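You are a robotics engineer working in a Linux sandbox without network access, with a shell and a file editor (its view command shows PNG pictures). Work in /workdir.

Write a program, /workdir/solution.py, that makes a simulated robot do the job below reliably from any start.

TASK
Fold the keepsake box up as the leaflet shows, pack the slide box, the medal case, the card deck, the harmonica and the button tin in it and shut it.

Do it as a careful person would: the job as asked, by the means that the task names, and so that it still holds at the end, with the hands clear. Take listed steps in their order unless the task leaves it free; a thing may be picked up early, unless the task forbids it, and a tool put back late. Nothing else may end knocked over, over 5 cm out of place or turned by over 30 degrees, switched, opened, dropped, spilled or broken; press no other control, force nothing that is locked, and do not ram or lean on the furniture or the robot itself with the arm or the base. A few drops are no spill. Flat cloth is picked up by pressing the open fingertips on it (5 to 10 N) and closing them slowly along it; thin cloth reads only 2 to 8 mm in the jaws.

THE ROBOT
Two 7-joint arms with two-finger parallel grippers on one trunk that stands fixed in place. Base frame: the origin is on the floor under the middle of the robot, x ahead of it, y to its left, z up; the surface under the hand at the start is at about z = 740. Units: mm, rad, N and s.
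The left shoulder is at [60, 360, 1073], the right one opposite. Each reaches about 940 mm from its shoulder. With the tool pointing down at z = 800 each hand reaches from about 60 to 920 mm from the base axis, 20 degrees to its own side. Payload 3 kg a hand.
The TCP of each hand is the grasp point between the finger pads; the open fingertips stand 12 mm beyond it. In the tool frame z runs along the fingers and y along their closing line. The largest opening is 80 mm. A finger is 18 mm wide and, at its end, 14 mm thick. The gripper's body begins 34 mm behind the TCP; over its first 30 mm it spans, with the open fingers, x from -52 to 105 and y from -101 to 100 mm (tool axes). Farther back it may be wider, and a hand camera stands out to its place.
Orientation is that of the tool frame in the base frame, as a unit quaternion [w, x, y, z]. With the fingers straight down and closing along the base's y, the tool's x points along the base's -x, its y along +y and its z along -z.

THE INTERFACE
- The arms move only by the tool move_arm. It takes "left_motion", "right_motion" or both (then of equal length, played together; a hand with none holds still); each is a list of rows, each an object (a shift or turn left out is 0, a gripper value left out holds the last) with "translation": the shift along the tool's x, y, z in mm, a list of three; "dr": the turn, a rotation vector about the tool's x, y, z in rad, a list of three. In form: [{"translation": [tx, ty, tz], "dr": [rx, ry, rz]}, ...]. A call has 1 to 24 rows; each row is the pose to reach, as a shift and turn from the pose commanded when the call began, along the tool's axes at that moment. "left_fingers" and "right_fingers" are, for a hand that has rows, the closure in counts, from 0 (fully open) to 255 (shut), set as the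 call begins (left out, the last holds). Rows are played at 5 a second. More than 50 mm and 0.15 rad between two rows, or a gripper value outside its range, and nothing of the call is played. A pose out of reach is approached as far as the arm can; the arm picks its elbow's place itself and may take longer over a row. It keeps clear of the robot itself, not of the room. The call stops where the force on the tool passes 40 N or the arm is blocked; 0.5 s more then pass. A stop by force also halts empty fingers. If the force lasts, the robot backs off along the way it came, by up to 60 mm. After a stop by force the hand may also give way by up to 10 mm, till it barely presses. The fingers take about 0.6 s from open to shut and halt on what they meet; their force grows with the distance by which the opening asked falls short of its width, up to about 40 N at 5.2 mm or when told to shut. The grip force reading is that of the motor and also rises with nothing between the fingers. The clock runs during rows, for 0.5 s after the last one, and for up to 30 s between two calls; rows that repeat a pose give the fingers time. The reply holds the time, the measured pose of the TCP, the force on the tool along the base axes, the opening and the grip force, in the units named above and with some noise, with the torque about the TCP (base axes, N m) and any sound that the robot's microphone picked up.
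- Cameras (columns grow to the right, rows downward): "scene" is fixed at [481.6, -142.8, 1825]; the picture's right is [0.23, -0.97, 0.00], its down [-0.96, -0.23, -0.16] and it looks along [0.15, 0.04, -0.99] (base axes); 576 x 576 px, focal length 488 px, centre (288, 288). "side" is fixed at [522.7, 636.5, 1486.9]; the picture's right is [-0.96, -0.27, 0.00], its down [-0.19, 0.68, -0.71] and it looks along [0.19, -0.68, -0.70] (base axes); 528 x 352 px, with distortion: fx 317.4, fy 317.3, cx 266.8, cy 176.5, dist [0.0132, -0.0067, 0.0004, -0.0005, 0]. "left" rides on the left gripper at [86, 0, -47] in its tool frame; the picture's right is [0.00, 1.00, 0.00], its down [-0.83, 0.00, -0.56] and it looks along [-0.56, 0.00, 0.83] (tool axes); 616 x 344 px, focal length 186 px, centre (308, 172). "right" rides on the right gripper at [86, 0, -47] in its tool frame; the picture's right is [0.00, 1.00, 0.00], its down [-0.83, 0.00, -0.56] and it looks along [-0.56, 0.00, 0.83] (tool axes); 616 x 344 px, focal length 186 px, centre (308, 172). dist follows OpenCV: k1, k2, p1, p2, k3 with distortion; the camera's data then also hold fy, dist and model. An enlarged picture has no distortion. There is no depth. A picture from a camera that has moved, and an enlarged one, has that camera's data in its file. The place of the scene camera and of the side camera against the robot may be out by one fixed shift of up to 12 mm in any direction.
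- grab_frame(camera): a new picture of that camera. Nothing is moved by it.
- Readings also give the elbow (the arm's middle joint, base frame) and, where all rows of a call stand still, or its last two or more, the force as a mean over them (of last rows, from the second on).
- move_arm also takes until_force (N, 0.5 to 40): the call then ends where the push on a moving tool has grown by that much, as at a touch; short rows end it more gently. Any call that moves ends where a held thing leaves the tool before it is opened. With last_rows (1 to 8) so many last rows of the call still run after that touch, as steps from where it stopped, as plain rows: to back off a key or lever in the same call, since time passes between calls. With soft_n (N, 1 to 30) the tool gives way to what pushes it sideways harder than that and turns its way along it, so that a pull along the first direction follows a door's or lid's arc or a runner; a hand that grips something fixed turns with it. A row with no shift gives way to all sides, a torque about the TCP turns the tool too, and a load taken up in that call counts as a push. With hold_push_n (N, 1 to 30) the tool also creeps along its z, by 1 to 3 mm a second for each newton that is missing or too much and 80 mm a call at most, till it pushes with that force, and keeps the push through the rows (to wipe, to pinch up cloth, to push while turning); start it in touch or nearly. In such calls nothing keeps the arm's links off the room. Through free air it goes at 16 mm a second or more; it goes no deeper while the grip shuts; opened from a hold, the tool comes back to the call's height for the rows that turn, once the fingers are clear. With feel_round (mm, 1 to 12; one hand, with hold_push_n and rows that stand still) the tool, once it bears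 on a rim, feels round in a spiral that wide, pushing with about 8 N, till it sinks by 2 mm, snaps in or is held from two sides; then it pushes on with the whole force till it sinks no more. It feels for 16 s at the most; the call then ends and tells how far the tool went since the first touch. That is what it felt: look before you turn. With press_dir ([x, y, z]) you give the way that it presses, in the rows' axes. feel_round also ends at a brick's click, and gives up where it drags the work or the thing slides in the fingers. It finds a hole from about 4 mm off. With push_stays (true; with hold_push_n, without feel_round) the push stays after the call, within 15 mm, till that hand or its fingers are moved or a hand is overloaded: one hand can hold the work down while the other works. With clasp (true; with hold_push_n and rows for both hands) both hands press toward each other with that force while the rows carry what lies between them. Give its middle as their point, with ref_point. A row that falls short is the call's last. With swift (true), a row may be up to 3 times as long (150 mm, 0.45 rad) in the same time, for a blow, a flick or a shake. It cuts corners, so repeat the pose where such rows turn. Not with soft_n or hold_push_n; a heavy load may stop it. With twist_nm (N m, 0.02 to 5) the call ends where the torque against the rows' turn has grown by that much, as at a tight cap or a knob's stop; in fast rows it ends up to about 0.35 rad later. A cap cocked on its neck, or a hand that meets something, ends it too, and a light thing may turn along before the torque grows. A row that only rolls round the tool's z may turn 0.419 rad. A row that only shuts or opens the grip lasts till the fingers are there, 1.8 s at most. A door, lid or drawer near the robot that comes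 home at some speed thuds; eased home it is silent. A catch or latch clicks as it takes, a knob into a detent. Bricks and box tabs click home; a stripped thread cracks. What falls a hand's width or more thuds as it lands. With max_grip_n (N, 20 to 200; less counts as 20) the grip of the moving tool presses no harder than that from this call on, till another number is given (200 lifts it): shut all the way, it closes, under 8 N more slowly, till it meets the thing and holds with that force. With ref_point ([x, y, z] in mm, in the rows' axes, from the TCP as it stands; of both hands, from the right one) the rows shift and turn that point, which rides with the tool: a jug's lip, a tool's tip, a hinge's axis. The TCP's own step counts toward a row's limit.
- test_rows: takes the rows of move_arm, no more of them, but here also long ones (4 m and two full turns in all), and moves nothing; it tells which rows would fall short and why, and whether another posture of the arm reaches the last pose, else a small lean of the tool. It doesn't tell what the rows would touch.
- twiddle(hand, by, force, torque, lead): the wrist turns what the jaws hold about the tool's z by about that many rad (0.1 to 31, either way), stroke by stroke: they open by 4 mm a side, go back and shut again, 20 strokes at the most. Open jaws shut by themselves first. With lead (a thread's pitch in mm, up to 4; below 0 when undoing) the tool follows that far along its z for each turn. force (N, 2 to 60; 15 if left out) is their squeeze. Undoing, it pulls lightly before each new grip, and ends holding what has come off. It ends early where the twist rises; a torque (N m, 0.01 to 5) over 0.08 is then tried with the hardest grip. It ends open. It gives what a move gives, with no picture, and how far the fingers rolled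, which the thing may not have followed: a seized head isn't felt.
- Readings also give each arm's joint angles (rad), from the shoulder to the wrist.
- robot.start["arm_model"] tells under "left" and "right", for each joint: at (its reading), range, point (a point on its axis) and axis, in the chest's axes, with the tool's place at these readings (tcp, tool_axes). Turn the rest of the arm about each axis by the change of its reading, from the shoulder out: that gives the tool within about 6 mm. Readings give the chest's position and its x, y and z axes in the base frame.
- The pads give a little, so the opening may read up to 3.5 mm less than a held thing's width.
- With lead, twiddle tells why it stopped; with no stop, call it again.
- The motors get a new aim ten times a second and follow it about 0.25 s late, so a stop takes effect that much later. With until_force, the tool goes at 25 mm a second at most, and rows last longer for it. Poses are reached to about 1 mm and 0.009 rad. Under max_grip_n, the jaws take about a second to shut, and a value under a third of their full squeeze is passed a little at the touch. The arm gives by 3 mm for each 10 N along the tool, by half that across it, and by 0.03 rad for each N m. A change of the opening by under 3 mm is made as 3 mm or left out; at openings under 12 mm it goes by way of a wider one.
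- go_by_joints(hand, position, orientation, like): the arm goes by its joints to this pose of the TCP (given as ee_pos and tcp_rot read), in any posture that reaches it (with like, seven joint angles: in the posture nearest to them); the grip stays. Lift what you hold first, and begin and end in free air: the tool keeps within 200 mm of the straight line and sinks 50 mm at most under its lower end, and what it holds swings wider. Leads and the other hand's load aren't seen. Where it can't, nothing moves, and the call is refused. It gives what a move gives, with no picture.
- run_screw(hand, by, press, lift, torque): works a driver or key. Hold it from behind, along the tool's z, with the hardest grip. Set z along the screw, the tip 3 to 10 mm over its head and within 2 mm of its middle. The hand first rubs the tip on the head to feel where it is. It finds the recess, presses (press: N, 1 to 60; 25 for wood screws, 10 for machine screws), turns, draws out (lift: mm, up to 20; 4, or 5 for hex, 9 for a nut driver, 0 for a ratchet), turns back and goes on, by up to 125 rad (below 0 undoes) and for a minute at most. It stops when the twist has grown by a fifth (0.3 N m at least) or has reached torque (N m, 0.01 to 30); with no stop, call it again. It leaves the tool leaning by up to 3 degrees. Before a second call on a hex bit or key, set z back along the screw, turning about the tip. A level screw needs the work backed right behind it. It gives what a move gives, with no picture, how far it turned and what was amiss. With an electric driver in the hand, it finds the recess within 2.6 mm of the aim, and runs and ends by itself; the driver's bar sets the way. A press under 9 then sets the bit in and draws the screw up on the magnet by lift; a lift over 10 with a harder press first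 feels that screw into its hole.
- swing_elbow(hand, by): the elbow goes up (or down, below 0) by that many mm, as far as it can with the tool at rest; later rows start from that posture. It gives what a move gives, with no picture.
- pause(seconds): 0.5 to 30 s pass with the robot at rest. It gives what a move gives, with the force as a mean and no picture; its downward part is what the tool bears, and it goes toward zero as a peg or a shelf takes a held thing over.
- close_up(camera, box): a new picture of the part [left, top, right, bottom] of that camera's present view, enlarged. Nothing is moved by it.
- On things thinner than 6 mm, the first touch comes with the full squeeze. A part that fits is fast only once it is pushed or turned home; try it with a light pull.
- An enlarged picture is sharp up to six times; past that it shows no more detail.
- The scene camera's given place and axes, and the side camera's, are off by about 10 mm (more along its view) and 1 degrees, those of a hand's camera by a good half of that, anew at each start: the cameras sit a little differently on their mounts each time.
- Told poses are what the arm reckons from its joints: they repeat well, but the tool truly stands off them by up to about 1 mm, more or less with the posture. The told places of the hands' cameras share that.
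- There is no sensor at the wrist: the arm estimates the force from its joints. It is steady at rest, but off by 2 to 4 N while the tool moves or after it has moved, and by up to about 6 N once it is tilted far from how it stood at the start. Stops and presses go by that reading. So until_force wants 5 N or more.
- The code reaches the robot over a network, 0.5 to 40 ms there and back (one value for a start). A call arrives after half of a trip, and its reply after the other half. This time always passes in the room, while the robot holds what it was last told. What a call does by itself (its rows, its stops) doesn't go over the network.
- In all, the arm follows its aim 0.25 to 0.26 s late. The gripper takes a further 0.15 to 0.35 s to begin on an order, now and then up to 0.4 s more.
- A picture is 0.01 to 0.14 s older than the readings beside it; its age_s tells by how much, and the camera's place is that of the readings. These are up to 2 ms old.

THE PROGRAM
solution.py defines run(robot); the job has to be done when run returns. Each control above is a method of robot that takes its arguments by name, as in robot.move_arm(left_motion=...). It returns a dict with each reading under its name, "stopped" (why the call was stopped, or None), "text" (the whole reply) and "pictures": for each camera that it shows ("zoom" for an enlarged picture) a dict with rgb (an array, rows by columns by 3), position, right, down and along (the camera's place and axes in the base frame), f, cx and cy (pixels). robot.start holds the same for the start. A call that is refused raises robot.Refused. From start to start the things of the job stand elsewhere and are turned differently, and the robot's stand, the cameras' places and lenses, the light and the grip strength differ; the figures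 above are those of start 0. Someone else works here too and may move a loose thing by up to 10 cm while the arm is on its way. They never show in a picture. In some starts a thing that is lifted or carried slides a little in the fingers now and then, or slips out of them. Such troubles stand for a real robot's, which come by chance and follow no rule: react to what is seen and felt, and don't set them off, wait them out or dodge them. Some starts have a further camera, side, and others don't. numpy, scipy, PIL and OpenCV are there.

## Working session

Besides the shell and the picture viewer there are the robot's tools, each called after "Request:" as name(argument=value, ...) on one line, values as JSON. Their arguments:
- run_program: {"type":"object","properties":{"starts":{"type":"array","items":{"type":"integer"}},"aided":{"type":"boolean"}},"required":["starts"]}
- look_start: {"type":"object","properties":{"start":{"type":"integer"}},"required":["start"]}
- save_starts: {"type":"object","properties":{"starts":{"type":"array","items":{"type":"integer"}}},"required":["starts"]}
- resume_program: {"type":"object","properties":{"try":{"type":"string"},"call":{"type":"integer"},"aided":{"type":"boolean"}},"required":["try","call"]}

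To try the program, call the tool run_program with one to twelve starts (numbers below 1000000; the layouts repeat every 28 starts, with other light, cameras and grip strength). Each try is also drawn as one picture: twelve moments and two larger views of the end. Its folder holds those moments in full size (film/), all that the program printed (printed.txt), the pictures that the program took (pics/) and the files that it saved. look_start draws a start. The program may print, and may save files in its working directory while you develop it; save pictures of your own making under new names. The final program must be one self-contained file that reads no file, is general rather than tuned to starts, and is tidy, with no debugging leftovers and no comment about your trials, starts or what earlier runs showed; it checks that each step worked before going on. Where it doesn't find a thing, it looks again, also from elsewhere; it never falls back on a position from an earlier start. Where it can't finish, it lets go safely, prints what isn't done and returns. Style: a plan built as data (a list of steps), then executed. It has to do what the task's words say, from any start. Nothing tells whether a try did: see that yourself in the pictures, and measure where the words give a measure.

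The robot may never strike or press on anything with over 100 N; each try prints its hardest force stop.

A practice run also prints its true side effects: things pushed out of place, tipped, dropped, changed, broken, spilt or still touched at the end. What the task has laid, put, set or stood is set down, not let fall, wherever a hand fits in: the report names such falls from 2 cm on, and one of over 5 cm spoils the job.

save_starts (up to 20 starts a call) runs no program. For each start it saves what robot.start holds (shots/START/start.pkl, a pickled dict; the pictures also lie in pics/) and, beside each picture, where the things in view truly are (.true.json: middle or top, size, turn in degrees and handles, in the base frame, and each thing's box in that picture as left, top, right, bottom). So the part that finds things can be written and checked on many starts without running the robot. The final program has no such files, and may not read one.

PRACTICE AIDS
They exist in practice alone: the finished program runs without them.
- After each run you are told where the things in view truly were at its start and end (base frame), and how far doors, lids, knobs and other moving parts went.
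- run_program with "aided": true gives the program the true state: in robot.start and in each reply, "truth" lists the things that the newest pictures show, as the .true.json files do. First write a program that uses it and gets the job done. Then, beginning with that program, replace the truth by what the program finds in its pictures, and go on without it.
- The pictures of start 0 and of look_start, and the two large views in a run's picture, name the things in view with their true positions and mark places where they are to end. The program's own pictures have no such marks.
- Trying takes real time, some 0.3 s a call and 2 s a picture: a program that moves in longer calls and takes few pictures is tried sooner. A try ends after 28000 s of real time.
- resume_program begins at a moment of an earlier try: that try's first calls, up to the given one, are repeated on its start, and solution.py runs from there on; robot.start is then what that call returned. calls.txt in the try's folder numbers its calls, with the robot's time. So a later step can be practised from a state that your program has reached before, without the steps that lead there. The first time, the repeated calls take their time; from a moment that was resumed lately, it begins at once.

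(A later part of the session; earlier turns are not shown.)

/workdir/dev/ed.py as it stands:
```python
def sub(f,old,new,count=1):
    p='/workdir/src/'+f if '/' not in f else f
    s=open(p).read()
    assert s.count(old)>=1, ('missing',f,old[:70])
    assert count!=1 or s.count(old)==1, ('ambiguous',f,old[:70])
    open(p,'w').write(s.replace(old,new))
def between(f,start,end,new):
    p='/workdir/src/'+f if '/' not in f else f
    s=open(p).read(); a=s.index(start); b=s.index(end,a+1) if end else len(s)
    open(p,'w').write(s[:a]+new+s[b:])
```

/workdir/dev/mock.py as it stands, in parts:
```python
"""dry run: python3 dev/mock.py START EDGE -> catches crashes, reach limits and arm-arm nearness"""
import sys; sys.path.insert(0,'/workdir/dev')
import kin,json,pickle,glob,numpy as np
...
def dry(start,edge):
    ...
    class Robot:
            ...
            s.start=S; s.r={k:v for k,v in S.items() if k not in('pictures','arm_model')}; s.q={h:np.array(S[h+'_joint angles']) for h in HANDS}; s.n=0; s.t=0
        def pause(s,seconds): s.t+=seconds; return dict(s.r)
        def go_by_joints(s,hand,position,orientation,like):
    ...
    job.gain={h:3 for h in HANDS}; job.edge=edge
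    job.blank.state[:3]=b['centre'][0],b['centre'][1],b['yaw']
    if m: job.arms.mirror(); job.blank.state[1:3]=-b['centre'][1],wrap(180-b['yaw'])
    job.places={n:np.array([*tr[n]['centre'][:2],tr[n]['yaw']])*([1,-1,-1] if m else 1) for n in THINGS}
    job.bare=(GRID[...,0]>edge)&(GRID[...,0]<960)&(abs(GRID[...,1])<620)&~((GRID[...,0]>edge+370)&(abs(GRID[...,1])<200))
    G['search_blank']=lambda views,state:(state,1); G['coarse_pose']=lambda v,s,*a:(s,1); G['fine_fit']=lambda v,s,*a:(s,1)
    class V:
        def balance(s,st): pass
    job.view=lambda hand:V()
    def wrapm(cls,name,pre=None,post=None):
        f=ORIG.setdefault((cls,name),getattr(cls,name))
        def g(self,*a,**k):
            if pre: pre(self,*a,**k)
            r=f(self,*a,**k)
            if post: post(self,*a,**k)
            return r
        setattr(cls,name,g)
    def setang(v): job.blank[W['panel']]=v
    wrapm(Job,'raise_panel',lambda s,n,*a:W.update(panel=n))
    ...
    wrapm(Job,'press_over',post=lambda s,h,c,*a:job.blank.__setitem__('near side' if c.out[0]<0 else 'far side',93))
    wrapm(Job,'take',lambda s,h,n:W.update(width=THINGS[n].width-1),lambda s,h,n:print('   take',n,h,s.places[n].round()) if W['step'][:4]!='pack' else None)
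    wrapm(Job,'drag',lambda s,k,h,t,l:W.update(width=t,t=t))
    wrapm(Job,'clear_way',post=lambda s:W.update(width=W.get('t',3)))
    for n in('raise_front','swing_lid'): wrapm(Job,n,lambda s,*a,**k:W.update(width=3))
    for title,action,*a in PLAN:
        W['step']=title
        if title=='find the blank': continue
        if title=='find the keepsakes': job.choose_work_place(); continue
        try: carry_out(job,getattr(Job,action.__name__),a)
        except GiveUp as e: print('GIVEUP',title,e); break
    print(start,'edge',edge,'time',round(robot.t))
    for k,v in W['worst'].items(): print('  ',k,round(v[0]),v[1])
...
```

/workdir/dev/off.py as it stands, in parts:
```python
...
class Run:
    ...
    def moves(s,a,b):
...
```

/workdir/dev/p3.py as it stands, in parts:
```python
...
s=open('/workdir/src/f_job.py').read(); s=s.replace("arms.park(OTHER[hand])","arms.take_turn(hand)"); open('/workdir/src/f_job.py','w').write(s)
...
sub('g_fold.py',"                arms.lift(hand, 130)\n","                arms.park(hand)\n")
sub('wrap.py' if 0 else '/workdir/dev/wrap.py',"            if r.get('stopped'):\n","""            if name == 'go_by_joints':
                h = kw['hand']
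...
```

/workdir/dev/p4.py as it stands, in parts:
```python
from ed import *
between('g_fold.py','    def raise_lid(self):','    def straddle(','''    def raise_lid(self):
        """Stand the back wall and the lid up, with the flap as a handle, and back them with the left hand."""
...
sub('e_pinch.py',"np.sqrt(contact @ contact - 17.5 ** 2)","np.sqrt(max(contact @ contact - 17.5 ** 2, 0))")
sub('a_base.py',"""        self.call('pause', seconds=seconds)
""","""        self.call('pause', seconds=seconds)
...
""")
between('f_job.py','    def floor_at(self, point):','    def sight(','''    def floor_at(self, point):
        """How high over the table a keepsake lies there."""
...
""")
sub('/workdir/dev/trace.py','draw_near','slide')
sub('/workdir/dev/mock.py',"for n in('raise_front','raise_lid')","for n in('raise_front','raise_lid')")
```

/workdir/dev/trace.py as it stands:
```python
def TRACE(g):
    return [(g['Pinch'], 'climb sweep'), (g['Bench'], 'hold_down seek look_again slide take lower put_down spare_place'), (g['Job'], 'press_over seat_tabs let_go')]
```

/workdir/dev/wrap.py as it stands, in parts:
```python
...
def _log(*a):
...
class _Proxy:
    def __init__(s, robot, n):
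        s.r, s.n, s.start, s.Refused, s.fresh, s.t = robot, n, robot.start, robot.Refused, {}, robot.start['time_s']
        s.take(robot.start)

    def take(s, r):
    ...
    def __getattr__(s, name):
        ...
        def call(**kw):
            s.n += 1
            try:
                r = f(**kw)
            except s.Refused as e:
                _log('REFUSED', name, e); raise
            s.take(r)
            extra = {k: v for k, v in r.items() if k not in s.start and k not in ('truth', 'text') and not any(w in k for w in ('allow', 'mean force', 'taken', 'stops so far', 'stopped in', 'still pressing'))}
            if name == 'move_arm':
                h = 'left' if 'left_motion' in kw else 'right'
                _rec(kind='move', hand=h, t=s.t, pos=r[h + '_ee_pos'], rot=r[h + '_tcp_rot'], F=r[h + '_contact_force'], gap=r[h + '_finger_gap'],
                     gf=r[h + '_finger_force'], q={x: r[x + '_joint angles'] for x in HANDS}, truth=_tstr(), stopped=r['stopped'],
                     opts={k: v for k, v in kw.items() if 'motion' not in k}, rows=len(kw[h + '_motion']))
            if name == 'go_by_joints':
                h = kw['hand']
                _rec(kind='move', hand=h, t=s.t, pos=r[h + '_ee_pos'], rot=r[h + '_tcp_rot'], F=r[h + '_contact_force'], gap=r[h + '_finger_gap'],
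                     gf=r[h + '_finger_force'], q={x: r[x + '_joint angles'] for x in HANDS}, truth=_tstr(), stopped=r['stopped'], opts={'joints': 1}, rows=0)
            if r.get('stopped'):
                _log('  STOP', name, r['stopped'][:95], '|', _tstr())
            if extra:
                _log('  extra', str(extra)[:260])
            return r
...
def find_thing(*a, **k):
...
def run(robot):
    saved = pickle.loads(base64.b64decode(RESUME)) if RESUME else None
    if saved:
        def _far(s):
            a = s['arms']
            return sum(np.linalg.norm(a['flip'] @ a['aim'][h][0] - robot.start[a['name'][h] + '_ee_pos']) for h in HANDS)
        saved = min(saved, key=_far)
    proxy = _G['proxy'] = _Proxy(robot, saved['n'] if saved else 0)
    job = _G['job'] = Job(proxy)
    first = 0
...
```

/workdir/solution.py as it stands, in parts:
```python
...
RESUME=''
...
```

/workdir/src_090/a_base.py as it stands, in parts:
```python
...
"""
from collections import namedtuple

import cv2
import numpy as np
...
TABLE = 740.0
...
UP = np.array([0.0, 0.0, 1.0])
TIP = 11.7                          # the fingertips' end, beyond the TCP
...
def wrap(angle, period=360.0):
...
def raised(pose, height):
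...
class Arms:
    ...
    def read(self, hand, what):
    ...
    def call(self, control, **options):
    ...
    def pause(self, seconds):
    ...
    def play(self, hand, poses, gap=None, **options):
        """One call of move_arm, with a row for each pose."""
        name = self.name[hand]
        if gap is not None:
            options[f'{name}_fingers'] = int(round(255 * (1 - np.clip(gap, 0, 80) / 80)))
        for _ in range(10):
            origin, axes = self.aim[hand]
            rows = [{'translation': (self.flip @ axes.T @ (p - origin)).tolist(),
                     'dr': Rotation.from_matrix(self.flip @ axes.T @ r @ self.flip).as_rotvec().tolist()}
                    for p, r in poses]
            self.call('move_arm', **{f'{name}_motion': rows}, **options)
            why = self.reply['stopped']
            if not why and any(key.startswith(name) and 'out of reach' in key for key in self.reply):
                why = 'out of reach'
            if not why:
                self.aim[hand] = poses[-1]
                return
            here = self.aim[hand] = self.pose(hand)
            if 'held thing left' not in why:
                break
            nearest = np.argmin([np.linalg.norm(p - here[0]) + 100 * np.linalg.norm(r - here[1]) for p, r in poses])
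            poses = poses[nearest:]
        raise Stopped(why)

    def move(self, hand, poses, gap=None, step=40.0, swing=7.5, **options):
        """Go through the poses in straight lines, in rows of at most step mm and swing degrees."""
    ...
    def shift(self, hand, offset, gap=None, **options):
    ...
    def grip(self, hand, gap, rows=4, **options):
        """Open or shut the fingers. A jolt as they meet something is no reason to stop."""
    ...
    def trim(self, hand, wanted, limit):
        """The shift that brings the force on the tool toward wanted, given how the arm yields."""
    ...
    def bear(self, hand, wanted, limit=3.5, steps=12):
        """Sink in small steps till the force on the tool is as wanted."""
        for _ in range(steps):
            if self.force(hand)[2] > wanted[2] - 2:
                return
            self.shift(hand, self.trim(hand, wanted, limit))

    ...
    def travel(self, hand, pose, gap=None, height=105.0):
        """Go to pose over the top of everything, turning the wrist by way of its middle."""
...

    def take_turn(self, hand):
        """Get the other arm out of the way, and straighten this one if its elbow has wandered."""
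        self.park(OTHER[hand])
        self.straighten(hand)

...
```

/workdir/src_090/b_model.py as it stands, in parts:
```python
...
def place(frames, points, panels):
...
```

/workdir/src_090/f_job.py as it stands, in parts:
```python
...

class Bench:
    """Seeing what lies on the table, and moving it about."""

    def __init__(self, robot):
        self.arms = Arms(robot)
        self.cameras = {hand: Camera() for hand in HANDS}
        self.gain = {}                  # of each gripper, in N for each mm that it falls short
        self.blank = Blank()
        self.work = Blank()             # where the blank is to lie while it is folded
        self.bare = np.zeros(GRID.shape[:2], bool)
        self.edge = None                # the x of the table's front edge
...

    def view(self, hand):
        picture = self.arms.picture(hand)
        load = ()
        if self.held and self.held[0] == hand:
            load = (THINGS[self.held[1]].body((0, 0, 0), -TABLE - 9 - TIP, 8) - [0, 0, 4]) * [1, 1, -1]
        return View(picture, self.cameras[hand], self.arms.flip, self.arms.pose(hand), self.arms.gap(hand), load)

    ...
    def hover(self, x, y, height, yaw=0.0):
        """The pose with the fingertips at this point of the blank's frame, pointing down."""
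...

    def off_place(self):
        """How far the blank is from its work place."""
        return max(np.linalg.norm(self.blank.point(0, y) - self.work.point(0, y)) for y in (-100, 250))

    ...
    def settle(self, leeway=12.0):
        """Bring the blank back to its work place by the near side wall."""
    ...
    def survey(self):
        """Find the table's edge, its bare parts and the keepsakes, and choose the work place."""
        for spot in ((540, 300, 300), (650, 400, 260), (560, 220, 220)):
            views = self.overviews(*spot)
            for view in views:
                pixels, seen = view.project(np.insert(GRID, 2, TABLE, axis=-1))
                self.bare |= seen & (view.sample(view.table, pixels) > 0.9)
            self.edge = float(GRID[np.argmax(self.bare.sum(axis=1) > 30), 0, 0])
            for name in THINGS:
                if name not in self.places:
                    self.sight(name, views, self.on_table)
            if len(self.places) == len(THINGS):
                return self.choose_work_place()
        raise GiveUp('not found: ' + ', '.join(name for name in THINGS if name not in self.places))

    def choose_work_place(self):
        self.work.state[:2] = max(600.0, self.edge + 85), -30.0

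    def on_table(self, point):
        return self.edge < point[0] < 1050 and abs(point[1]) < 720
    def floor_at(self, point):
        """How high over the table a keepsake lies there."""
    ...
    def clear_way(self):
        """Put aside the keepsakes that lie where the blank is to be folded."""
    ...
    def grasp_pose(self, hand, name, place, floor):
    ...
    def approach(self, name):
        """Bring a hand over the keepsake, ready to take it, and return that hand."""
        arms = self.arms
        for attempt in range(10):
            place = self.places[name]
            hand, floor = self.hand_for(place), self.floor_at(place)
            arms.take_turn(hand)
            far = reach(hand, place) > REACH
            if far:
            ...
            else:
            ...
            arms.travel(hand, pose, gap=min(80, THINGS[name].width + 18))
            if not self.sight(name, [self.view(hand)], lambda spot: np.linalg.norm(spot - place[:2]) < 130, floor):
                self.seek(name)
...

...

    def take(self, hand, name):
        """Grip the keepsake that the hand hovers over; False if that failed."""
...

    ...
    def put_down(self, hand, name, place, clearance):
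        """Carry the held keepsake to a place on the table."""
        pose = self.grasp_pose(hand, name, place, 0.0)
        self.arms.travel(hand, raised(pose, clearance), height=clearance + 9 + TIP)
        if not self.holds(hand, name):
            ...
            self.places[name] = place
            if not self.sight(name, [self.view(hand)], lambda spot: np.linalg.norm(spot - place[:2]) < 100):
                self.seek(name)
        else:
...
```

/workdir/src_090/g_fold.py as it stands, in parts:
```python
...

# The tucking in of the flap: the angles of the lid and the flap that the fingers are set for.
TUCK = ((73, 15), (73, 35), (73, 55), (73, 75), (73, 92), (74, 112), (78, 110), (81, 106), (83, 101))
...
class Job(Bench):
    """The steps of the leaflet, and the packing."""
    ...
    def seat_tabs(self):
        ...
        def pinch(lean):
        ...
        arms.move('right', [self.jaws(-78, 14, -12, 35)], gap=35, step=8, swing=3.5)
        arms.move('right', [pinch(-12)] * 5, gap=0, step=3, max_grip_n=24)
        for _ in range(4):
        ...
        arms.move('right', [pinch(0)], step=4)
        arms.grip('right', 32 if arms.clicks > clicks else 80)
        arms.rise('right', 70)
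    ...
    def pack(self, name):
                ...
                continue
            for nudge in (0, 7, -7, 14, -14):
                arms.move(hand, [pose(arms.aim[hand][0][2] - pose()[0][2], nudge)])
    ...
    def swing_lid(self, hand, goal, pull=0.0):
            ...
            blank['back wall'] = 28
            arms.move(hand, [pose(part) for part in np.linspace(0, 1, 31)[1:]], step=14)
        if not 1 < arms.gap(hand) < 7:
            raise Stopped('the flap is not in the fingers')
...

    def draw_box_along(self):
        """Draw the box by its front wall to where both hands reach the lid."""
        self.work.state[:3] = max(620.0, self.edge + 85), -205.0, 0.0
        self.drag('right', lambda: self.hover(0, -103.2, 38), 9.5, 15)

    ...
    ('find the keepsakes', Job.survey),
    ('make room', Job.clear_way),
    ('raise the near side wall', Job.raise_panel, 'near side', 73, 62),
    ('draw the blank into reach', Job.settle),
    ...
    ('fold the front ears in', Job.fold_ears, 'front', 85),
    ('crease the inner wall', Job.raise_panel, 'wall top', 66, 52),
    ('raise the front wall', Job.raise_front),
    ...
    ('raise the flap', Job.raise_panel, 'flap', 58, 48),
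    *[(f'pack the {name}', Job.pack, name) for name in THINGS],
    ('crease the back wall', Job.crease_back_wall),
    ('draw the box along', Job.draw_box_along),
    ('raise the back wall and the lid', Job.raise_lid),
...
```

```bash
cd /workdir; cat > tmp/e91.py <<'EOF'
import sys; sys.path.insert(0,'/workdir/dev')
from ed import *
# 5 slower bear
sub('a_base.py',"self.shift(hand, self.trim(hand, wanted, limit))","self.shift(hand, self.trim(hand, wanted, limit), step=1.2)")
# 4 elbow
sub('a_base.py','''    def take_turn(self, hand):''','''    def tuck_elbow(self, hand):
        """Raise an elbow that has swung far out, where it could meet a wall."""
        if abs(self.read(hand, 'elbow')[1]) > 430:
            with suppress(self.robot.Refused):
                self.call('swing_elbow', hand=self.name[hand], by=100)
                self.aim[hand] = self.pose(hand)

    def take_turn(self, hand):''')
sub('a_base.py',"from collections import namedtuple\n","from collections import namedtuple\nfrom contextlib import suppress\n")
sub('g_fold.py','''            arms.move(hand, [pose(part) for part in np.linspace(0, 1, 31)[1:]], step=14)
''','''            for stretch in np.split(np.linspace(0, 1, 31)[1:], 3):
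                arms.move(hand, [pose(part) for part in stretch], step=14)
                arms.tuck_elbow(hand)
''')
# 1 work places
sub('f_job.py','''        """Find the table's edge, its bare parts and the keepsakes, and choose the work place."""''','''        """Find the table's edge, its bare parts and the keepsakes."""''')
sub('f_job.py',"                return self.choose_work_place()\n","                return\n")
sub('f_job.py','''    def choose_work_place(self):
        self.work.state[:2] = max(600.0, self.edge + 85), -30.0

''','')
sub('f_job.py','''    def off_place(self):''','''    def choose_work_place(self, margin, nearest, farthest, y):
        """Have the middle of the base margin in from the table's edge, as far as the hands' reach allows."""
        self.work.state[:2] = np.clip(self.edge + margin, nearest, farthest), y

    def make_room(self, *place):
        self.choose_work_place(*place)
        self.clear_way()

    def shift_blank(self, *place):
        self.choose_work_place(*place)
        self.settle(leeway=16)

    def off_place(self):''')
sub('g_fold.py','''    def draw_box_along(self):
        """Draw the box by its front wall to where both hands reach the lid."""
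        self.work.state[:3] = max(620.0, self.edge + 85), -205.0, 0.0
''','''    def draw_box_along(self, *place):
        """Draw the box by its front wall to where both hands reach the lid."""
        self.choose_work_place(*place)
''')
sub('g_fold.py',"    ('make room', Job.clear_way),\n","    ('make room', Job.make_room, 120, 600, 630, -30),\n")
sub('g_fold.py',"    ('crease the inner wall',","    ('shift the blank till the wings lie on the table', Job.shift_blank, 150, 600, 700, -30),\n    ('crease the inner wall',")
sub('g_fold.py',"    *[(f'pack the {name}'","    ('draw the box into reach', Job.shift_blank, 150, 600, 655, -30),\n    *[(f'pack the {name}'")
sub('g_fold.py',"('draw the box along', Job.draw_box_along),","('draw the box along', Job.draw_box_along, 112, 620, 660, -205),")
# 2 tabs
between('g_fold.py',"        arms.move('right', [pinch(-12)] * 5, gap=0, step=3, max_grip_n=24)","        arms.grip('right', 32 if arms.clicks > clicks else 80)",'''        for presses in PRESSES:
            arms.move('right', [pinch(-12)] * 5, gap=0, step=3, max_grip_n=24)
            for _ in range(4):
                if arms.clicks == clicks:
                    arms.move('right', [pinch(3), pinch(3), pinch(-12), pinch(-12)], swing=2)
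            for gap, force in presses:
                arms.grip('right', gap, max_grip_n=200)
                arms.move('right', [pinch(0)], swing=4)
                arms.bear('right', arms.force('right') + force * UP, limit=3)
                arms.pause(3)
                arms.move('right', [pinch(0)], step=4)
            if arms.clicks > clicks:
                break
''')
sub('g_fold.py','''# The tucking in of the flap''','''# The palm's presses on the double wall, as gap and force: a plain one, then a series for a wall that has bent unevenly.
PRESSES = (((32, 26),), ((14, 29), (10, 25), (32, 29)))

# The tucking in of the flap''')
# 3 in-hand check
sub('f_job.py','''    def view(self, hand):
        picture = self.arms.picture(hand)
        load = ()
        if self.held and self.held[0] == hand:''','''    def view(self, hand, of_load=False):
        picture = self.arms.picture(hand)
        load = ()
        if self.held and self.held[0] == hand and not of_load:''')
sub('f_job.py','''    def take(self, hand, name):''','''    def is_centred(self, hand, name):
        """Whether the hand's camera shows that the keepsake is held by its middle."""
        view = self.view(hand, of_load=True)
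        position = self.arms.pose(hand)[0]
        pose, fit = find_thing(view, name, self.blank.state, self.edge, near(position, 90), position[2] - TABLE - TIP - 9)
        return fit > 0.4 and near(position, 12)(pose[:2])

    def take(self, hand, name):''')
sub('f_job.py','''

class Bench:''','''

def near(place, radius):
    """A test of whether a spot lies within radius of place, in plan."""
    return lambda spot: np.linalg.norm(spot - place[:2]) < radius


class Bench:''')
sub('f_job.py',"lambda spot: np.linalg.norm(spot - place[:2]) < 130, floor)","near(place, 130), floor)")
sub('f_job.py','''        pose = self.grasp_pose(hand, name, place, 0.0)
        self.arms.travel(hand, raised(pose, clearance), height=clearance + 9 + TIP)''','''        floor = self.floor_at(place)
        pose = self.grasp_pose(hand, name, place, floor)
        self.arms.travel(hand, raised(pose, clearance), height=clearance + 9 + TIP)''')
sub('f_job.py',"lambda spot: np.linalg.norm(spot - place[:2]) < 100):","near(place, 100), floor):")
sub('g_fold.py','''        for _ in range(10):
            hand = self.approach(name)''','''        for attempt in range(10):
            hand = self.approach(name)''')
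sub('g_fold.py','''            for nudge in (0, 7, -7, 14, -14):''','''            if attempt < 5 and not self.is_centred(hand, name):
                arms.move(hand, [self.hover(0, 0, 72)])
                if not self.is_centred(hand, name):
                    self.put_down(hand, name, self.places[name], clearance=62)
                    continue
            for nudge in (0, 7, -7, 14, -14):''')
sub('/workdir/dev/mock.py',"if title=='find the keepsakes': job.choose_work_place(); continue","if title=='find the keepsakes': continue")
sub('/workdir/dev/mock.py',"    job.view=lambda hand:V()\n","    job.view=lambda hand:V()\n    job.is_centred=lambda h,n:True\n")
sub('/workdir/dev/mock.py',"        def pause(s,seconds)","        def swing_elbow(s,hand,by): return dict(s.r)\n        def pause(s,seconds)")
sub('/workdir/dev/trace.py',"slide take lower put_down spare_place","slide take lower put_down spare_place is_centred drag")
sub('/workdir/dev/wrap.py',"            if name == 'go_by_joints':\n","            if name == 'swing_elbow':\n                _log('  elbow', kw['hand'], s.last.get(kw['hand'] + '_elbow'), '->', r[kw['hand'] + '_elbow'])\n            if name != 'grab_frame':\n                s.last = r\n            if name in ('go_by_joints', 'swing_elbow'):\n")
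sub('/workdir/dev/wrap.py',"        s.take(robot.start)\n","        s.take(robot.start); s.last = robot.start\n")
EOF
python3 tmp/e91.py && time python3 dev/mock.py 1:545 0:500 2:450
```

```text
   take medal case left [760. 401. 126.]
1 edge 545.0 time 1250
   ('crease the back wall', 'near') -59 [625.0, 132.0, 1019.0]
   ('bring the lid down and tuck its flap in', 'near') -47 [692.0, -121.0, 999.0]
   take medal case left [ 750.  326. -110.]
   take slide box left [614. 346. 165.]
0 edge 500.0 time 1229
   ('crease the back wall', 'near') -59 [620.0, 132.0, 1019.0]
   ('bring the lid down and tuck its flap in', 'near') -39 [650.0, -82.0, 785.0]
   take slide box left [ 736.  324. -146.]
2 edge 450.0 time 1222
   ('tune the left camera', 'near') -29 [468.0, -68.0, 825.0]
   ('crease the back wall', 'near') -57 [570.0, 132.0, 1019.0]
   ('bring the lid down and tuck its flap in', 'near') -39 [650.0, -82.0, 785.0]
real	1m0.431s
user	1m0.359s
sys	0m0.118s
```

```bash
cd /workdir; python3 - <<'EOF'
import sys; sys.path.insert(0,'/workdir/dev')
from ed import *
sub('/workdir/dev/wrap.py',"if RESUME else None","if RESUME and robot.start['time_s'] > 1 else None")
EOF
python3 dev/mk.py resume=090_start9:13 until="raise the far wing"
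```

```text
resume 090_start9 call 585 roll the inner wall into its slots
```

Request:
resume_program(try="090_start9", call=585, aided=true)

```text
start 9: the program ran to its end; ended at 1453 s after 394 calls; force stops 2, the hardest at 46 N; side effects: none; picture: runs/091_start9/film.png
truly, at the start (base frame, mm): keepsake box middle [686.0, -140.0, 741.0], turned 17.0 degrees; slide box middle [682.0, 366.0, 750.0], turned 25.0 degrees; keepsake box inside top [685.0, -138.0, 743.0], turned 17.0 degrees; medal case middle [798.0, 274.0, 750.0], turned -54.0 degrees; card deck middle [608.0, -513.0, 749.0], turned -35.0 degrees; harmonica middle [704.0, -427.0, 749.0], turned 4.0 degrees; button tin middle [855.0, -440.0, 750.0], turned 39.0 degrees; keepsake box left front ear middle [604.0, -304.0, 741.0], turned to -0.0 degrees (shut 90.0, open 0.0); keepsake box lid middle [608.0, 107.0, 741.0], turned to 0.0 degrees (shut 90.0, open 0.0); keepsake box left side middle [564.0, -178.0, 741.0], turned to 0.0 degrees (shut 90.0, open 0.0); keepsake box lid flap middle [572.0, 224.0, 741.0], turned to 0.0 degrees (shut 90.0, open 0.0); keepsake box right lid wing middle [719.0, 146.0, 741.0], turned to 0.0 degrees (shut 90.0, open 0.0); keepsake box left lid wing middle [495.0, 76.0, 741.0], turned to 0.0 degrees (shut 90.0, open 0.0); keepsake box back wall middle [646.0, -14.0, 741.0], turned to -0.0 degrees (shut 90.0, open 0.0); keepsake box right back ear middle [767.0, 24.0, 741.0], turned to 0.0 degrees (shut 90.0, open 0.0); keepsake box left back ear middle [525.0, -52.0, 741.0], turned to 0.0 degrees (shut 90.0, open 0.0)
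truly, at the end (base frame, mm): keepsake box middle [595.0, -64.0, 742.0], turned -1.0 degrees; slide box middle [680.0, 470.0, 750.0], turned 1.0 degrees; keepsake box inside top [595.0, -63.0, 743.0], turned -1.0 degrees; medal case middle [803.0, 410.0, 750.0], turned 0.0 degrees; card deck middle [608.0, -513.0, 749.0], turned -35.0 degrees; harmonica middle [704.0, -427.0, 749.0], turned 4.0 degrees; button tin middle [855.0, -440.0, 750.0], turned 39.0 degrees; keepsake box left lid wing middle [482.0, 200.0, 741.0], turned to -0.0 degrees (shut 90.0, open 0.0); keepsake box lid flap middle [602.0, 317.0, 742.0], turned to 0.7 degrees (shut 90.0, open 0.0); keepsake box left front ear middle [522.0, -167.0, 766.0], turned to 88.5 degrees (shut 90.0, open 0.0); keepsake box wall top middle [593.0, -202.0, 785.0], turned to 40.4 degrees (shut 90.0, open 0.0); keepsake box inner wall middle [593.0, -177.0, 793.0], turned to 78.1 degrees (shut 90.0, open 0.0); keepsake box front wall middle [593.0, -187.0, 762.0], turned to 52.0 degrees (shut 90.0, open 0.0); keepsake box lid middle [600.0, 195.0, 741.0], turned to 0.0 degrees (shut 90.0, open 0.0); keepsake box left side middle [495.0, -63.0, 767.0], turned to 91.6 degrees (shut 90.0, open 0.0); keepsake box right front ear middle [665.0, -170.0, 766.0], turned to 88.5 degrees (shut 90.0, open 0.0)
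truly, parts that move: keepsake box left front ear turns from 90 (shut) to 0 (open) degrees: -0 at the start, -76.5 to 146.4 on the way, 88.5 at the end; keepsake box lid turns from 90 (shut) to 0 (open) degrees: 0 at the start, -2 to 0.4 on the way, 0 at the end; keepsake box left side turns from 90 (shut) to 0 (open) degrees: 0 at the start, 0 to 161.7 on the way, 91.6 at the end; keepsake box lid flap turns from 90 (shut) to 0 (open) degrees: 0 at the start, 0 to 0.7 on the way, 0.7 at the end; keepsake box right lid wing turns from 90 (shut) to 0 (open) degrees: 0 at the start, 0 to 0.6 on the way, 0.6 at the end; keepsake box left lid wing turns from 90 (shut) to 0 (open) degrees: 0 at the start, 0 to 0 on the way, -0 at the end; keepsake box back wall turns from 90 (shut) to 0 (open) degrees: -0 at the start, -3.4 to 1.3 on the way, -0 at the end; keepsake box right back ear turns from 90 (shut) to 0 (open) degrees: 0 at the start, -78.2 to 150.6 on the way, 85.5 at the end
GAVE UP roll the inner wall into its slots the tabs of the front wall do not catch call 973 t 1444
```

```bash
cd /workdir; grep -v "measure ok" runs/091_start9/log.txt | cut -c1-220 | head -40; cd dev; python3 -c "
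from off import *
R=Run('091_start9'); R.moves(585,690)" | cut -c1-200
```

```text
#585 772s STEP 14 roll the inner wall into its slots (real 0)
#596 788s  > seat_tabs
#627 858s   STOP move_arm stopped in row 2 (right hand): the held thing left the tool; the commanded pose is now the meas | T 596 -32 0 FW=90 WT=59 IW=120 NS=90 nfe=90 FS=90 ffe=90
#649 890s  < seat_tabs False T 595 -37 0 FW=52 WT=34 IW=78 NS=90 nfe=88 FS=90 ffe=88
#655 896s  > hold_down left 220
#665 908s  < hold_down T 595 -37 0 NS=90 nbe=86 FS=90 fbe=86
#676 924s  > seat_tabs
#729 1030s  < seat_tabs False T 596 -43 0 FW=52 WT=35 IW=78 NS=91 nfe=88 FS=91 ffe=88
#735 1035s  > hold_down left 220
#746 1047s  < hold_down T 596 -43 0 NS=91 nbe=86 FS=91 fbe=86
#757 1063s  > seat_tabs
#804 1158s   STOP move_arm stopped in row 3 (right hand): the held thing left the tool; the commanded pose is now the meas | T 595 -52 -1 FW=87 WT=53 IW=99 NS=92 nfe=90 FS=92 ffe=90
#811 1169s  < seat_tabs False T 595 -50 -1 FW=52 WT=39 IW=78 NS=92 nfe=88 FS=92 ffe=88
#817 1174s  > hold_down left 220
#828 1186s  < hold_down T 595 -50 -1 NS=92 nbe=86 FS=92 fbe=86
#839 1202s  > seat_tabs
#889 1306s   STOP move_arm stopped in row 5 (right hand): the held thing left the tool; the commanded pose is now the meas | T 595 -61 -1 FW=87 WT=54 IW=99 NS=92 nfe=90 FS=92 ffe=90
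#892 1310s  < seat_tabs False T 595 -56 -1 FW=52 WT=39 IW=78 NS=92 nfe=88 FS=92 ffe=88
#898 1314s  > hold_down left 220
#908 1326s  < hold_down T 595 -56 -1 NS=92 nbe=86 FS=92 fbe=86
#919 1341s  > seat_tabs
#973 1444s  < seat_tabs False T 595 -64 -1 FW=52 WT=40 IW=78 NS=92 nfe=88 FS=92 ffe=88
#973 1444s GAVE UP the tabs of the front wall do not catch
#973 1444s  > let_go
#979 1453s  < let_go T 595 -64 -1 FW=52 WT=40 IW=78 NS=92 nfe=88 ffe=88
#586 r rows7 [ 595.9 -229.1   76.2] F [ 0.4  0.5 -0.4] g44.7 gf0 {'right': 44.9} T 596 -33 0 FW=47 WT=7 IW=31 nfe=86 ffe=84 
#587 r rows5 [ 595.4 -207.4   66.5] F [ 1.8 -0.4  0. ] g44.7 gf0 {'right': 44.9} T 596 -33 0 FW=48 WT=10 IW=46 nfe=86 ffe=84 
#588 r rows6 [ 595.8 -180.3   56.3] F [-1.1 -2.3  2.7] g44.7 gf0 {'right': 44.9} T 596 -33 0 FW=55 WT=17 IW=79 nfe=86 ffe=86 
#589 r rows4 [ 595.5 -156.3   54.8] F [-1.4 -0.9  2.7] g44.7 gf1 {'right': 44.9} T 596 -33 0 FW=77 WT=19 IW=86 nfe=88 ffe=88 
#590 r rows3 [ 595.7 -142.9   57.8] F [ 0.  -1.9 -0.3] g44.7 gf0 {'right': 44.9} T 596 -33 0 FW=90 WT=17 IW=70 nfe=90 ffe=90 
#591 r rows3 [ 595.6 -130.4   60.4] F [ 1.8 -0.9  0.3] g44.7 gf0 {'right': 44.9} T 596 -33 0 FW=90 WT=16 IW=68 nfe=90 ffe=90 
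#592 r rows3 [ 595.7 -126.2   53.9] F [0.4 0.7 0.7] g44.7 gf1 {'right': 46.1} T 596 -33 0 FW=90 WT=19 IW=82 nfe=90 ffe=90 
#593 r rows3 [ 595.7 -124.1   48.9] F [2.2 0.3 2.3] g43.5 gf1 {'right': 42.4} T 596 -32 0 FW=90 WT=20 IW=92 nfe=90 ffe=90 
#594 r rows3 [ 596.3 -124.3   44.2] F [ 0.1 -0.2  3.8] g37.7 gf1 {'right': 37.6} T 596 -32 0 FW=90 WT=21 IW=106 nfe=90 ffe=90 
#595 r rows3 [ 596.  -124.7   38.8] F [0.6 0.1 4. ] g33.3 gf2 {'right': 32.9} T 596 -32 0 FW=88 WT=20 IW=120 nfe=90 ffe=89 
#596 l rows3 [592.1 182.5 114.5] F [ 0.1 -0.7 -2.6] g0.0 gf31 {} T 596 -32 0 FW=88 WT=20 IW=120 NS=88 nfe=90 FS=87 ffe=90 
#597 r rows5 [ 596.2 -124.4   28.3] F [-0.4 -0.2 -1.3] g35.1 gf6 {'right': 35.1} T 596 -32 0 FW=90 WT=17 IW=128 NS=88 nfe=90 FS=87 ffe=90 
#598 r rows8 [ 596.  -135.6   24.9] F [0.  0.2 0.6] g27.0 gf22 {'max_grip_n': 24, 'right': 0.0} T 596 -40 0 FW=90 WT=26 IW=131 NS=88 nfe=90 FS=88 ffe=90 
#599 r rows18 [ 596.1 -135.6   25.4] F [ 1.   1.2 -0.4] g25.8 gf21 {} T 596 -38 0 tilt2 FW=90 WT=30 IW=130 BW=-2 LID=-2 NS=89 nfe=90 FS=88 ffe=90 
#600 r rows18 [ 596.3 -135.5   25.8] F [ 0.3 -0.5 -1.2] g25.2 gf24 {} T 597 -38 0 tilt3 FW=90 WT=30 IW=131 BW=-3 LID=-2 NS=89 nfe=90 FS=89 ffe=90 
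#601 r rows18 [ 596.  -135.6   25.1] F [-0.1 -1.7 -0.7] g24.6 gf20 {} T 596 -38 0 tilt3 FW=90 WT=31 IW=131 BW=-3 LID=-2 NS=89 nfe=90 FS=89 ffe=90 
#602 r rows18 [ 596.3 -135.5   25.3] F [ 0.8  0.9 -0.4] g24.4 gf24 {} T 596 -37 0 tilt3 FW=90 WT=31 IW=131 BW=-3 LID=-2 NS=89 nfe=90 FS=89 ffe=90 
#603 r rows4 [ 596.4 -135.4   25.5] F [ 1.5  0.1 -0.7] g31.0 gf5 {'max_grip_n': 200, 'right': 32.0} T 597 -41 0 FW=89 WT=24 IW=128 NS=89 nfe=90 FS=89 ffe=90 
#604 r rows3 [ 596.3 -135.4   25.6] F [ 1.3 -0.5 -2.3] g31.3 gf6 {} T 596 -42 0 tilt2 FW=89 WT=21 IW=127 BW=-2 LID=-1 NS=89 nfe=90 FS=89 ffe=90 
#605 r rows3 [ 595.9 -135.4   24.9] F [ 1.5 -0.5  2.9] g31.3 gf6 {} T 596 -42 0 tilt1 FW=89 WT=21 IW=127 BW=-1 NS=89 nfe=90 FS=89 ffe=90 
#606 r rows3 [ 596.  -135.4   24.9] F [ 0.  -0.9  9.3] g31.3 gf6 {} T 596 -42 0 tilt1 FW=89 WT=21 IW=127 BW=-1 NS=89 nfe=90 FS=89 ffe=90 
#607 r rows3 [ 596.1 -135.3   24.9] F [-0.1 -0.9 15. ] g31.3 gf6 {} T 596 -42 0 tilt1 FW=89 WT=21 IW=127 BW=-1 NS=89 nfe=90 FS=89 ffe=90 
#608 r rows3 [ 596.1 -135.4   24.8] F [ 0.8 -0.3 18.8] g31.0 gf6 {} T 596 -42 0 tilt1 FW=89 WT=21 IW=127 BW=-1 NS=89 nfe=90 FS=89 ffe=90 
#609 r rows2 [ 596.2 -135.4   24.8] F [-1.1 -1.1 23.6] g31.0 gf5 {} T 596 -42 0 tilt1 FW=89 WT=21 IW=127 BW=-1 NS=89 nfe=90 FS=89 ffe=90 
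#611 r rows4 [ 596.  -135.9   25.4] F [ 1.7 -0.8 -2.4] g31.3 gf6 {} T 596 -42 0 tilt1 FW=89 WT=21 IW=127 BW=-1 NS=89 nfe=90 FS=89 ffe=90 
#612 r rows6 [ 596.1 -135.9   24.9] F [0.5 0.3 0.3] g23.8 gf23 {'max_grip_n': 24, 'right': 0.0} T 596 -38 0 FW=90 WT=31 IW=132 BW=-1 NS=90 nfe=90 FS=90 ffe=90 
#613 r rows18 [ 596.3 -135.6   25.1] F [ 0.4  0.6 -0.5] g19.1 gf23 {} T 596 -36 0 tilt1 FW=91 WT=41 IW=128 NS=90 nfe=90 FS=90 ffe=90 
#614 r rows18 [ 596.3 -135.5   27.3] F [ 0.7 -1.7  1.6] g11.6 gf26 {} T 596 -33 0 tilt1 FW=90 WT=60 IW=120 BW=1 NS=90 nfe=90 FS=90 ffe=90 
#615 r rows18 [ 595.9 -135.3   26.8] F [2.4 0.4 1.8] g11.6 gf26 {} T 596 -33 0 tilt1 FW=90 WT=60 IW=119 BW=1 NS=90 nfe=90 FS=90 ffe=90 
#616 r rows18 [ 596.6 -135.3   27.3] F [-1.7  0.   0.5] g11.3 gf26 {} T 596 -33 0 tilt1 FW=90 WT=60 IW=119 BW=1 NS=90 nfe=90 FS=90 ffe=90 
#617 r rows4 [ 595.5 -135.4   25.9] F [-0.9  0.1  0. ] g13.6 gf6 {'max_grip_n': 200, 'right': 14.1} T 596 -34 0 tilt1 FW=90 WT=57 IW=121 NS=90 nfe=90 FS=90 ffe=90 
#618 r rows3 [ 596.4 -135.4   25.2] F [ 0.6  0.  -1.5] g12.5 gf2 {} T 596 -34 0 FW=90 WT=53 IW=121 NS=90 nfe=90 FS=90 ffe=90 
#619 r rows3 [ 596.1 -136.1   23.6] F [1.  0.2 2.6] g12.5 gf2 {} T 596 -34 0 FW=90 WT=53 IW=122 NS=90 nfe=90 FS=90 ffe=90 
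#620 r rows3 [ 595.8 -136.    23.3] F [0.9 0.3 7.8] g12.5 gf2 {} T 596 -34 0 FW=90 WT=53 IW=122 NS=90 nfe=90 FS=90 ffe=90 
#621 r rows3 [ 596.  -135.9   23.2] F [ 2.2 -1.2 11.8] g12.5 gf2 {} T 596 -34 0 FW=90 WT=54 IW=121 NS=90 nfe=90 FS=90 ffe=90 
#622 r rows3 [ 595.9 -135.8   22.8] F [-0.6 -2.1 18.7] g12.8 gf3 {} T 596 -34 0 FW=90 WT=57 IW=117 NS=90 nfe=90 FS=90 ffe=90 
#623 r rows3 [ 595.9 -135.8   22.7] F [-0.6  0.  22.3] g12.8 gf4 {} T 596 -34 0 FW=90 WT=59 IW=116 NS=90 nfe=90 FS=90 ffe=90 
#624 r rows2 [ 596.  -135.8   22.5] F [ 0.3  0.5 26.1] g13.0 gf4 {} T 596 -34 0 FW=90 WT=61 IW=114 NS=90 nfe=90 FS=90 ffe=90 
#626 r rows5 [ 595.8 -135.3   25.9] F [ 0.8 -0.6 -3.1] g12.8 gf2 {} T 596 -34 0 tilt1 FW=90 WT=58 IW=117 NS=90 nfe=90 FS=90 ffe=90 
#627 r rows4 [ 595.9 -135.4   25.7] F [ 1.  -0.7 -2.9] g9.3 gf8 {'max_grip_n': 200, 'right': 10.0} T 596 -32 0 FW=90 WT=59 IW=120 NS=90 nfe=90 FS=90 ffe=90 STOP
#628 r rows4 [ 595.7 -134.9   26. ] F [ 0.4 -1.  -3. ] g9.9 gf11 {'max_grip_n': 200, 'right': 10.0} T 595 -32 0 FW=91 WT=55 IW=122 NS=90 nfe=90 FS=90 ffe=90 
#629 r rows1 [ 595.8 -134.9   25.8] F [ 0.5 -1.2 -2.9] g10.1 gf8 {} T 595 -32 0 FW=90 WT=56 IW=122 NS=90 nfe=90 FS=90 ffe=90 
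#630 r rows3 [ 595.3 -135.    24.9] F [ 0.2 -1.   1.5] g9.6 gf6 {} T 595 -32 0 FW=90 WT=58 IW=121 NS=90 nfe=90 FS=90 ffe=90 
#631 r rows3 [ 595.4 -135.2   23.4] F [ 0.9 -0.3  4.3] g9.3 gf5 {} T 595 -32 0 FW=90 WT=59 IW=120 NS=90 nfe=90 FS=90 ffe=90 
#632 r rows3 [ 595.5 -135.2   22.8] F [ 0.8 -0.3 10.4] g9.3 gf4 {} T 595 -32 0 FW=90 WT=60 IW=119 NS=90 nfe=90 FS=90 ffe=90 
#633 r rows3 [ 595.7 -135.2   22.7] F [-1.2 -1.  15.1] g9.3 gf4 {} T 595 -32 0 FW=90 WT=60 IW=119 NS=90 nfe=90 FS=90 ffe=90 
#634 r rows2 [ 595.7 -135.2   22.7] F [ 0.3 -2.2 18.9] g9.3 gf4 {} T 595 -32 0 FW=90 WT=61 IW=119 NS=90 nfe=90 FS=90 ffe=90 
#635 r rows1 [ 595.7 -135.2   22.6] F [-0.4 -2.6 21. ] g9.3 gf4 {} T 595 -32 0 FW=90 WT=61 IW=118 NS=90 nfe=90 FS=90 ffe=90 
#637 r rows4 [ 595.4 -135.3   25.5] F [ 1.2 -0.6 -3.3] g9.3 gf4 {} T 595 -32 0 FW=90 WT=61 IW=118 NS=90 nfe=90 FS=90 ffe=90 
#638 r rows4 [ 595.6 -134.9   25.9] F [ 0.2 -0.4 -2.3] g32.5 gf1 {'max_grip_n': 200, 'right': 32.0} T 595 -42 0 FW=87 WT=45 IW=105 NS=90 nfe=90 FS=90 ffe=90 
#639 r rows1 [ 595.6 -134.9   25.9] F [ 0.3 -0.2 -2.3] g32.5 gf1 {} T 595 -41 0 FW=87 WT=45 IW=105 NS=90 nfe=90 FS=90 ffe=90 
#640 r rows3 [ 594.3 -135.4   24.2] F [-1.8  0.3  1.7] g31.9 gf2 {} T 594 -42 0 FW=88 WT=43 IW=108 NS=90 nfe=90 FS=90 ffe=90 
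#641 r rows3 [ 594.5 -135.4   24.1] F [-1.3  0.2  6.8] g31.9 gf1 {} T 594 -42 0 FW=88 WT=43 IW=108 NS=90 nfe=90 FS=90 ffe=90 
#642 r rows3 [ 594.6 -135.4   24. ] F [-1.6  0.3 13. ] g31.9 gf2 {} T 594 -42 0 FW=87 WT=45 IW=106 NS=90 nfe=90 FS=90 ffe=90 
#643 r rows3 [ 594.6 -135.3   23.9] F [-3.3 -0.2 17.6] g32.2 gf3 {} T 595 -42 0 FW=87 WT=46 IW=104 NS=90 nfe=90 FS=90 ffe=90 
#644 r rows3 [ 594.6 -135.2   23.7] F [-2.1 -1.5 23.4] g32.5 gf5 {} T 595 -42 0 FW=87 WT=49 IW=102 NS=90 nfe=90 FS=90 ffe=90 
#645 r rows1 [ 594.9 -135.2   23.7] F [-0.5 -0.8 25.1] g32.5 gf4 {} T 595 -42 0 FW=87 WT=50 IW=101 NS=90 nfe=90 FS=90 ffe=90 
#647 r rows5 [ 595.6 -134.9   25.4] F [-0.9  0.4 -2.2] g32.5 gf4 {} T 595 -42 0 FW=87 WT=49 IW=102 NS=90 nfe=90 FS=90 ffe=90 
#648 r rows4 [ 595.5 -135.3   26.2] F [-1.   0.7 -1.1] g80.0 gf0 {'right': 80.0} T 595 -42 0 FW=54 WT=34 IW=81 NS=90 nfe=88 FS=90 ffe=88 
#649 r rows2 [ 595.5 -135.2   96.3] F [ 1.   1.4 -0.1] g80.0 gf0 {} T 595 -37 0 FW=52 WT=34 IW=78 NS=90 nfe=88 FS=90 ffe=88 
#650 r rows4 [ 595.  -271.6  111.2] F [ 0.4 -0.6 -0.4] g56.0 gf0 {'right': 55.8} T 595 -37 0 FW=52 WT=34 IW=78 nbe=86 ffe=88 fbe=86 
#653 r rows3 [ 596.4 -173.4  141.7] F [ 0.3  0.5 -0.5] g56.0 gf0 {'right': 55.8} T 595 -37 0 FW=52 WT=34 IW=78 nfe=88 nbe=86 ffe=88 fbe=86 
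#656 r rows0 [ 350.1 -410.6  230. ] F [ 0.  -0.6 -0.3] g56.0 gf0 {'joints': 1} T 595 -37 0 NS=90 nbe=86 FS=90 fbe=86 
#657 l rows1 [596.8 177.3 128.3] F [-0.1  0.2 -2.9] g0.0 gf31 {'left': 0.0} T 595 -37 0 NS=90 nbe=86 FS=90 fbe=86 
#660 l rows4 [596.8 178.   19. ] F [ 0.5  0.9 -2.1] g0.0 gf30 {} T 595 -37 0 NS=90 nbe=86 FS=90 fbe=86 
#661 l rows3 [596.3 177.6  16.8] F [-1.4  1.2 -0.5] g0.0 gf31 {} T 595 -37 0 NS=90 nbe=86 FS=90 fbe=86 
#662 l rows3 [596.3 177.6  16.6] F [-0.6  0.3  6.3] g0.0 gf31 {} T 595 -37 0 NS=90 nbe=86 FS=90 fbe=86 
#663 l rows3 [596.3 177.6  16.5] F [-3.4  0.9 13.4] g0.0 gf31 {} T 595 -37 0 NS=90 nbe=86 FS=90 fbe=86 
#664 l rows3 [596.2 177.6  16.4] F [-2.8  0.  19.1] g0.0 gf31 {} T 595 -37 0 NS=90 nbe=86 FS=90 fbe=86 
#665 l rows2 [596.2 177.6  16.3] F [-1.9  0.8 21. ] g0.0 gf31 {} T 595 -37 0 NS=90 nbe=86 FS=90 fbe=86 
#666 r rows10 [ 594.5 -234.3   76.8] F [-0.7  0.7 -1. ] g44.9 gf0 {'right': 44.9} T 595 -37 0 FW=52 WT=34 IW=78 nfe=88 ffe=88 
#667 r rows5 [ 594.6 -212.7   66.3] F [ 1.2 -0.8 -0.5] g44.9 gf0 {'right': 44.9} T 595 -37 0 FW=52 WT=34 IW=78 nfe=88 ffe=88 
#668 r rows6 [ 594.4 -184.4   54.3] F [ 0.9  1.4 -1.1] g44.9 gf0 {'right': 44.9} T 595 -37 0 FW=52 WT=34 IW=78 nfe=88 ffe=88 
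#669 r rows4 [ 595.3 -161.4   52.8] F [ 0.6  0.  -0.2] g44.9 gf0 {'right': 44.9} T 595 -37 0 FW=57 WT=36 IW=82 nfe=88 ffe=88 
#670 r rows3 [ 595.4 -147.9   56.8] F [-0.9 -2.6 -3. ] g45.2 gf1 {'right': 44.9} T 595 -37 0 FW=67 WT=35 IW=78 nfe=88 ffe=88 
#671 r rows3 [ 595.3 -135.1   60.4] F [-0.7 -2.5 -2. ] g45.2 gf1 {'right': 44.9} T 595 -37 0 FW=88 WT=35 IW=78 nfe=90 ffe=90 
#672 r rows3 [ 595.3 -131.9   53.6] F [ 0.9 -2.6  2.2] g45.2 gf1 {'right': 46.1} T 595 -37 0 FW=88 WT=35 IW=78 nfe=90 ffe=90 
#673 r rows3 [ 595.3 -129.8   48.6] F [ 0.6 -2.1  2.1] g42.3 gf1 {'right': 42.4} T 595 -37 0 FW=89 WT=35 IW=80 nfe=90 ffe=90 
#674 r rows3 [ 595.4 -130.6   42.7] F [ 2.  -2.9  1.8] g38.3 gf2 {'right': 37.6} T 595 -37 0 FW=86 WT=39 IW=92 nfe=89 ffe=89 
#675 r rows3 [ 595.3 -130.6   37.2] F [ 1.7 -0.1  2. ] g33.3 gf2 {'right': 32.9} T 595 -37 0 FW=86 WT=43 IW=101 nfe=89 ffe=89 
#676 l rows3 [592.4 178.6 115.7] F [ 1.8  1.4 -1.4] g0.0 gf31 {} T 595 -36 0 FW=86 WT=43 IW=101 NS=90 nfe=89 FS=90 ffe=89 
#677 r rows5 [ 595.7 -129.7   29.2] F [ 0.1 -0.3  1.3] g33.9 gf1 {'right': 35.1} T 596 -36 0 FW=88 WT=45 IW=110 NS=90 nfe=90 FS=90 ffe=90 
#678 r rows8 [ 595.1 -140.6   25.7] F [-0.2  0.   1.3] g11.9 gf24 {'max_grip_n': 24, 'right': 0.0} T 596 -38 0 FW=90 WT=58 IW=121 NS=90 nfe=90 FS=90 ffe=90 
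#679 r rows18 [ 595.4 -140.7   25.7] F [ 0.1 -1.3  3.3] g11.6 gf27 {} T 596 -38 -1 FW=90 WT=60 IW=119 NS=90 nfe=90 FS=90 ffe=90 
#680 r rows18 [ 595.6 -141.    26. ] F [-0.4 -0.1  2.4] g11.6 gf26 {} T 596 -38 0 tilt1 FW=90 WT=61 IW=119 NS=91 nfe=90 FS=90 ffe=90 
#681 r rows18 [ 595.5 -140.7   26.4] F [ 0.6 -0.3  1.9] g11.6 gf27 {} T 596 -38 -1 tilt1 FW=90 WT=61 IW=119 BW=1 NS=91 nfe=90 FS=90 ffe=90 
#682 r rows18 [ 595.2 -141.1   26.3] F [-0.8 -0.9  2. ] g11.6 gf26 {} T 596 -39 -1 tilt1 FW=90 WT=61 IW=119 BW=1 NS=91 nfe=90 FS=90 ffe=90 
#683 r rows4 [ 595.3 -140.8   25. ] F [-0.3 -0.4 -1.9] g31.9 gf1 {'max_grip_n': 200, 'right': 32.0} T 596 -46 -1 FW=88 WT=46 IW=110 NS=91 nfe=90 FS=90 ffe=90 
#684 r rows3 [ 594.7 -140.4   25.1] F [-0.2  0.6 -0.2] g31.9 gf2 {} T 595 -47 0 FW=88 WT=43 IW=107 NS=91 nfe=90 FS=90 ffe=90 
#685 r rows3 [ 594.8 -140.6   24.3] F [-0.9 -0.5  3.8] g31.9 gf2 {} T 595 -47 0 FW=88 WT=44 IW=107 NS=91 nfe=90 FS=90 ffe=90 
#686 r rows3 [ 594.9 -140.6   24.2] F [-0.6 -0.1  8.8] g31.9 gf2 {} T 595 -47 0 FW=88 WT=44 IW=107 NS=91 nfe=90 FS=90 ffe=90 
#687 r rows3 [ 595.  -140.5   24.1] F [-0.8  0.2 14.9] g31.9 gf2 {} T 595 -47 0 FW=87 WT=46 IW=106 NS=91 nfe=90 FS=90 ffe=90 
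#688 r rows3 [ 595.  -140.5   23.9] F [-0.8  0.  20.9] g32.2 gf2 {} T 595 -47 0 FW=87 WT=48 IW=103 NS=91 nfe=90 FS=90 ffe=90 
#689 r rows2 [ 595.  -140.5   23.8] F [-1.4 -0.2 23.1] g32.2 gf3 {} T 595 -47 0 FW=87 WT=49 IW=102 NS=91 nfe=90 FS=90 ffe=90 
#690 r rows1 [ 595.  -140.5   23.8] F [ 0.6  0.7 24.5] g32.2 gf3 {} T 595 -47 0 FW=87 WT=49 IW=102 NS=91 nfe=90 FS=90 ffe=90 
```

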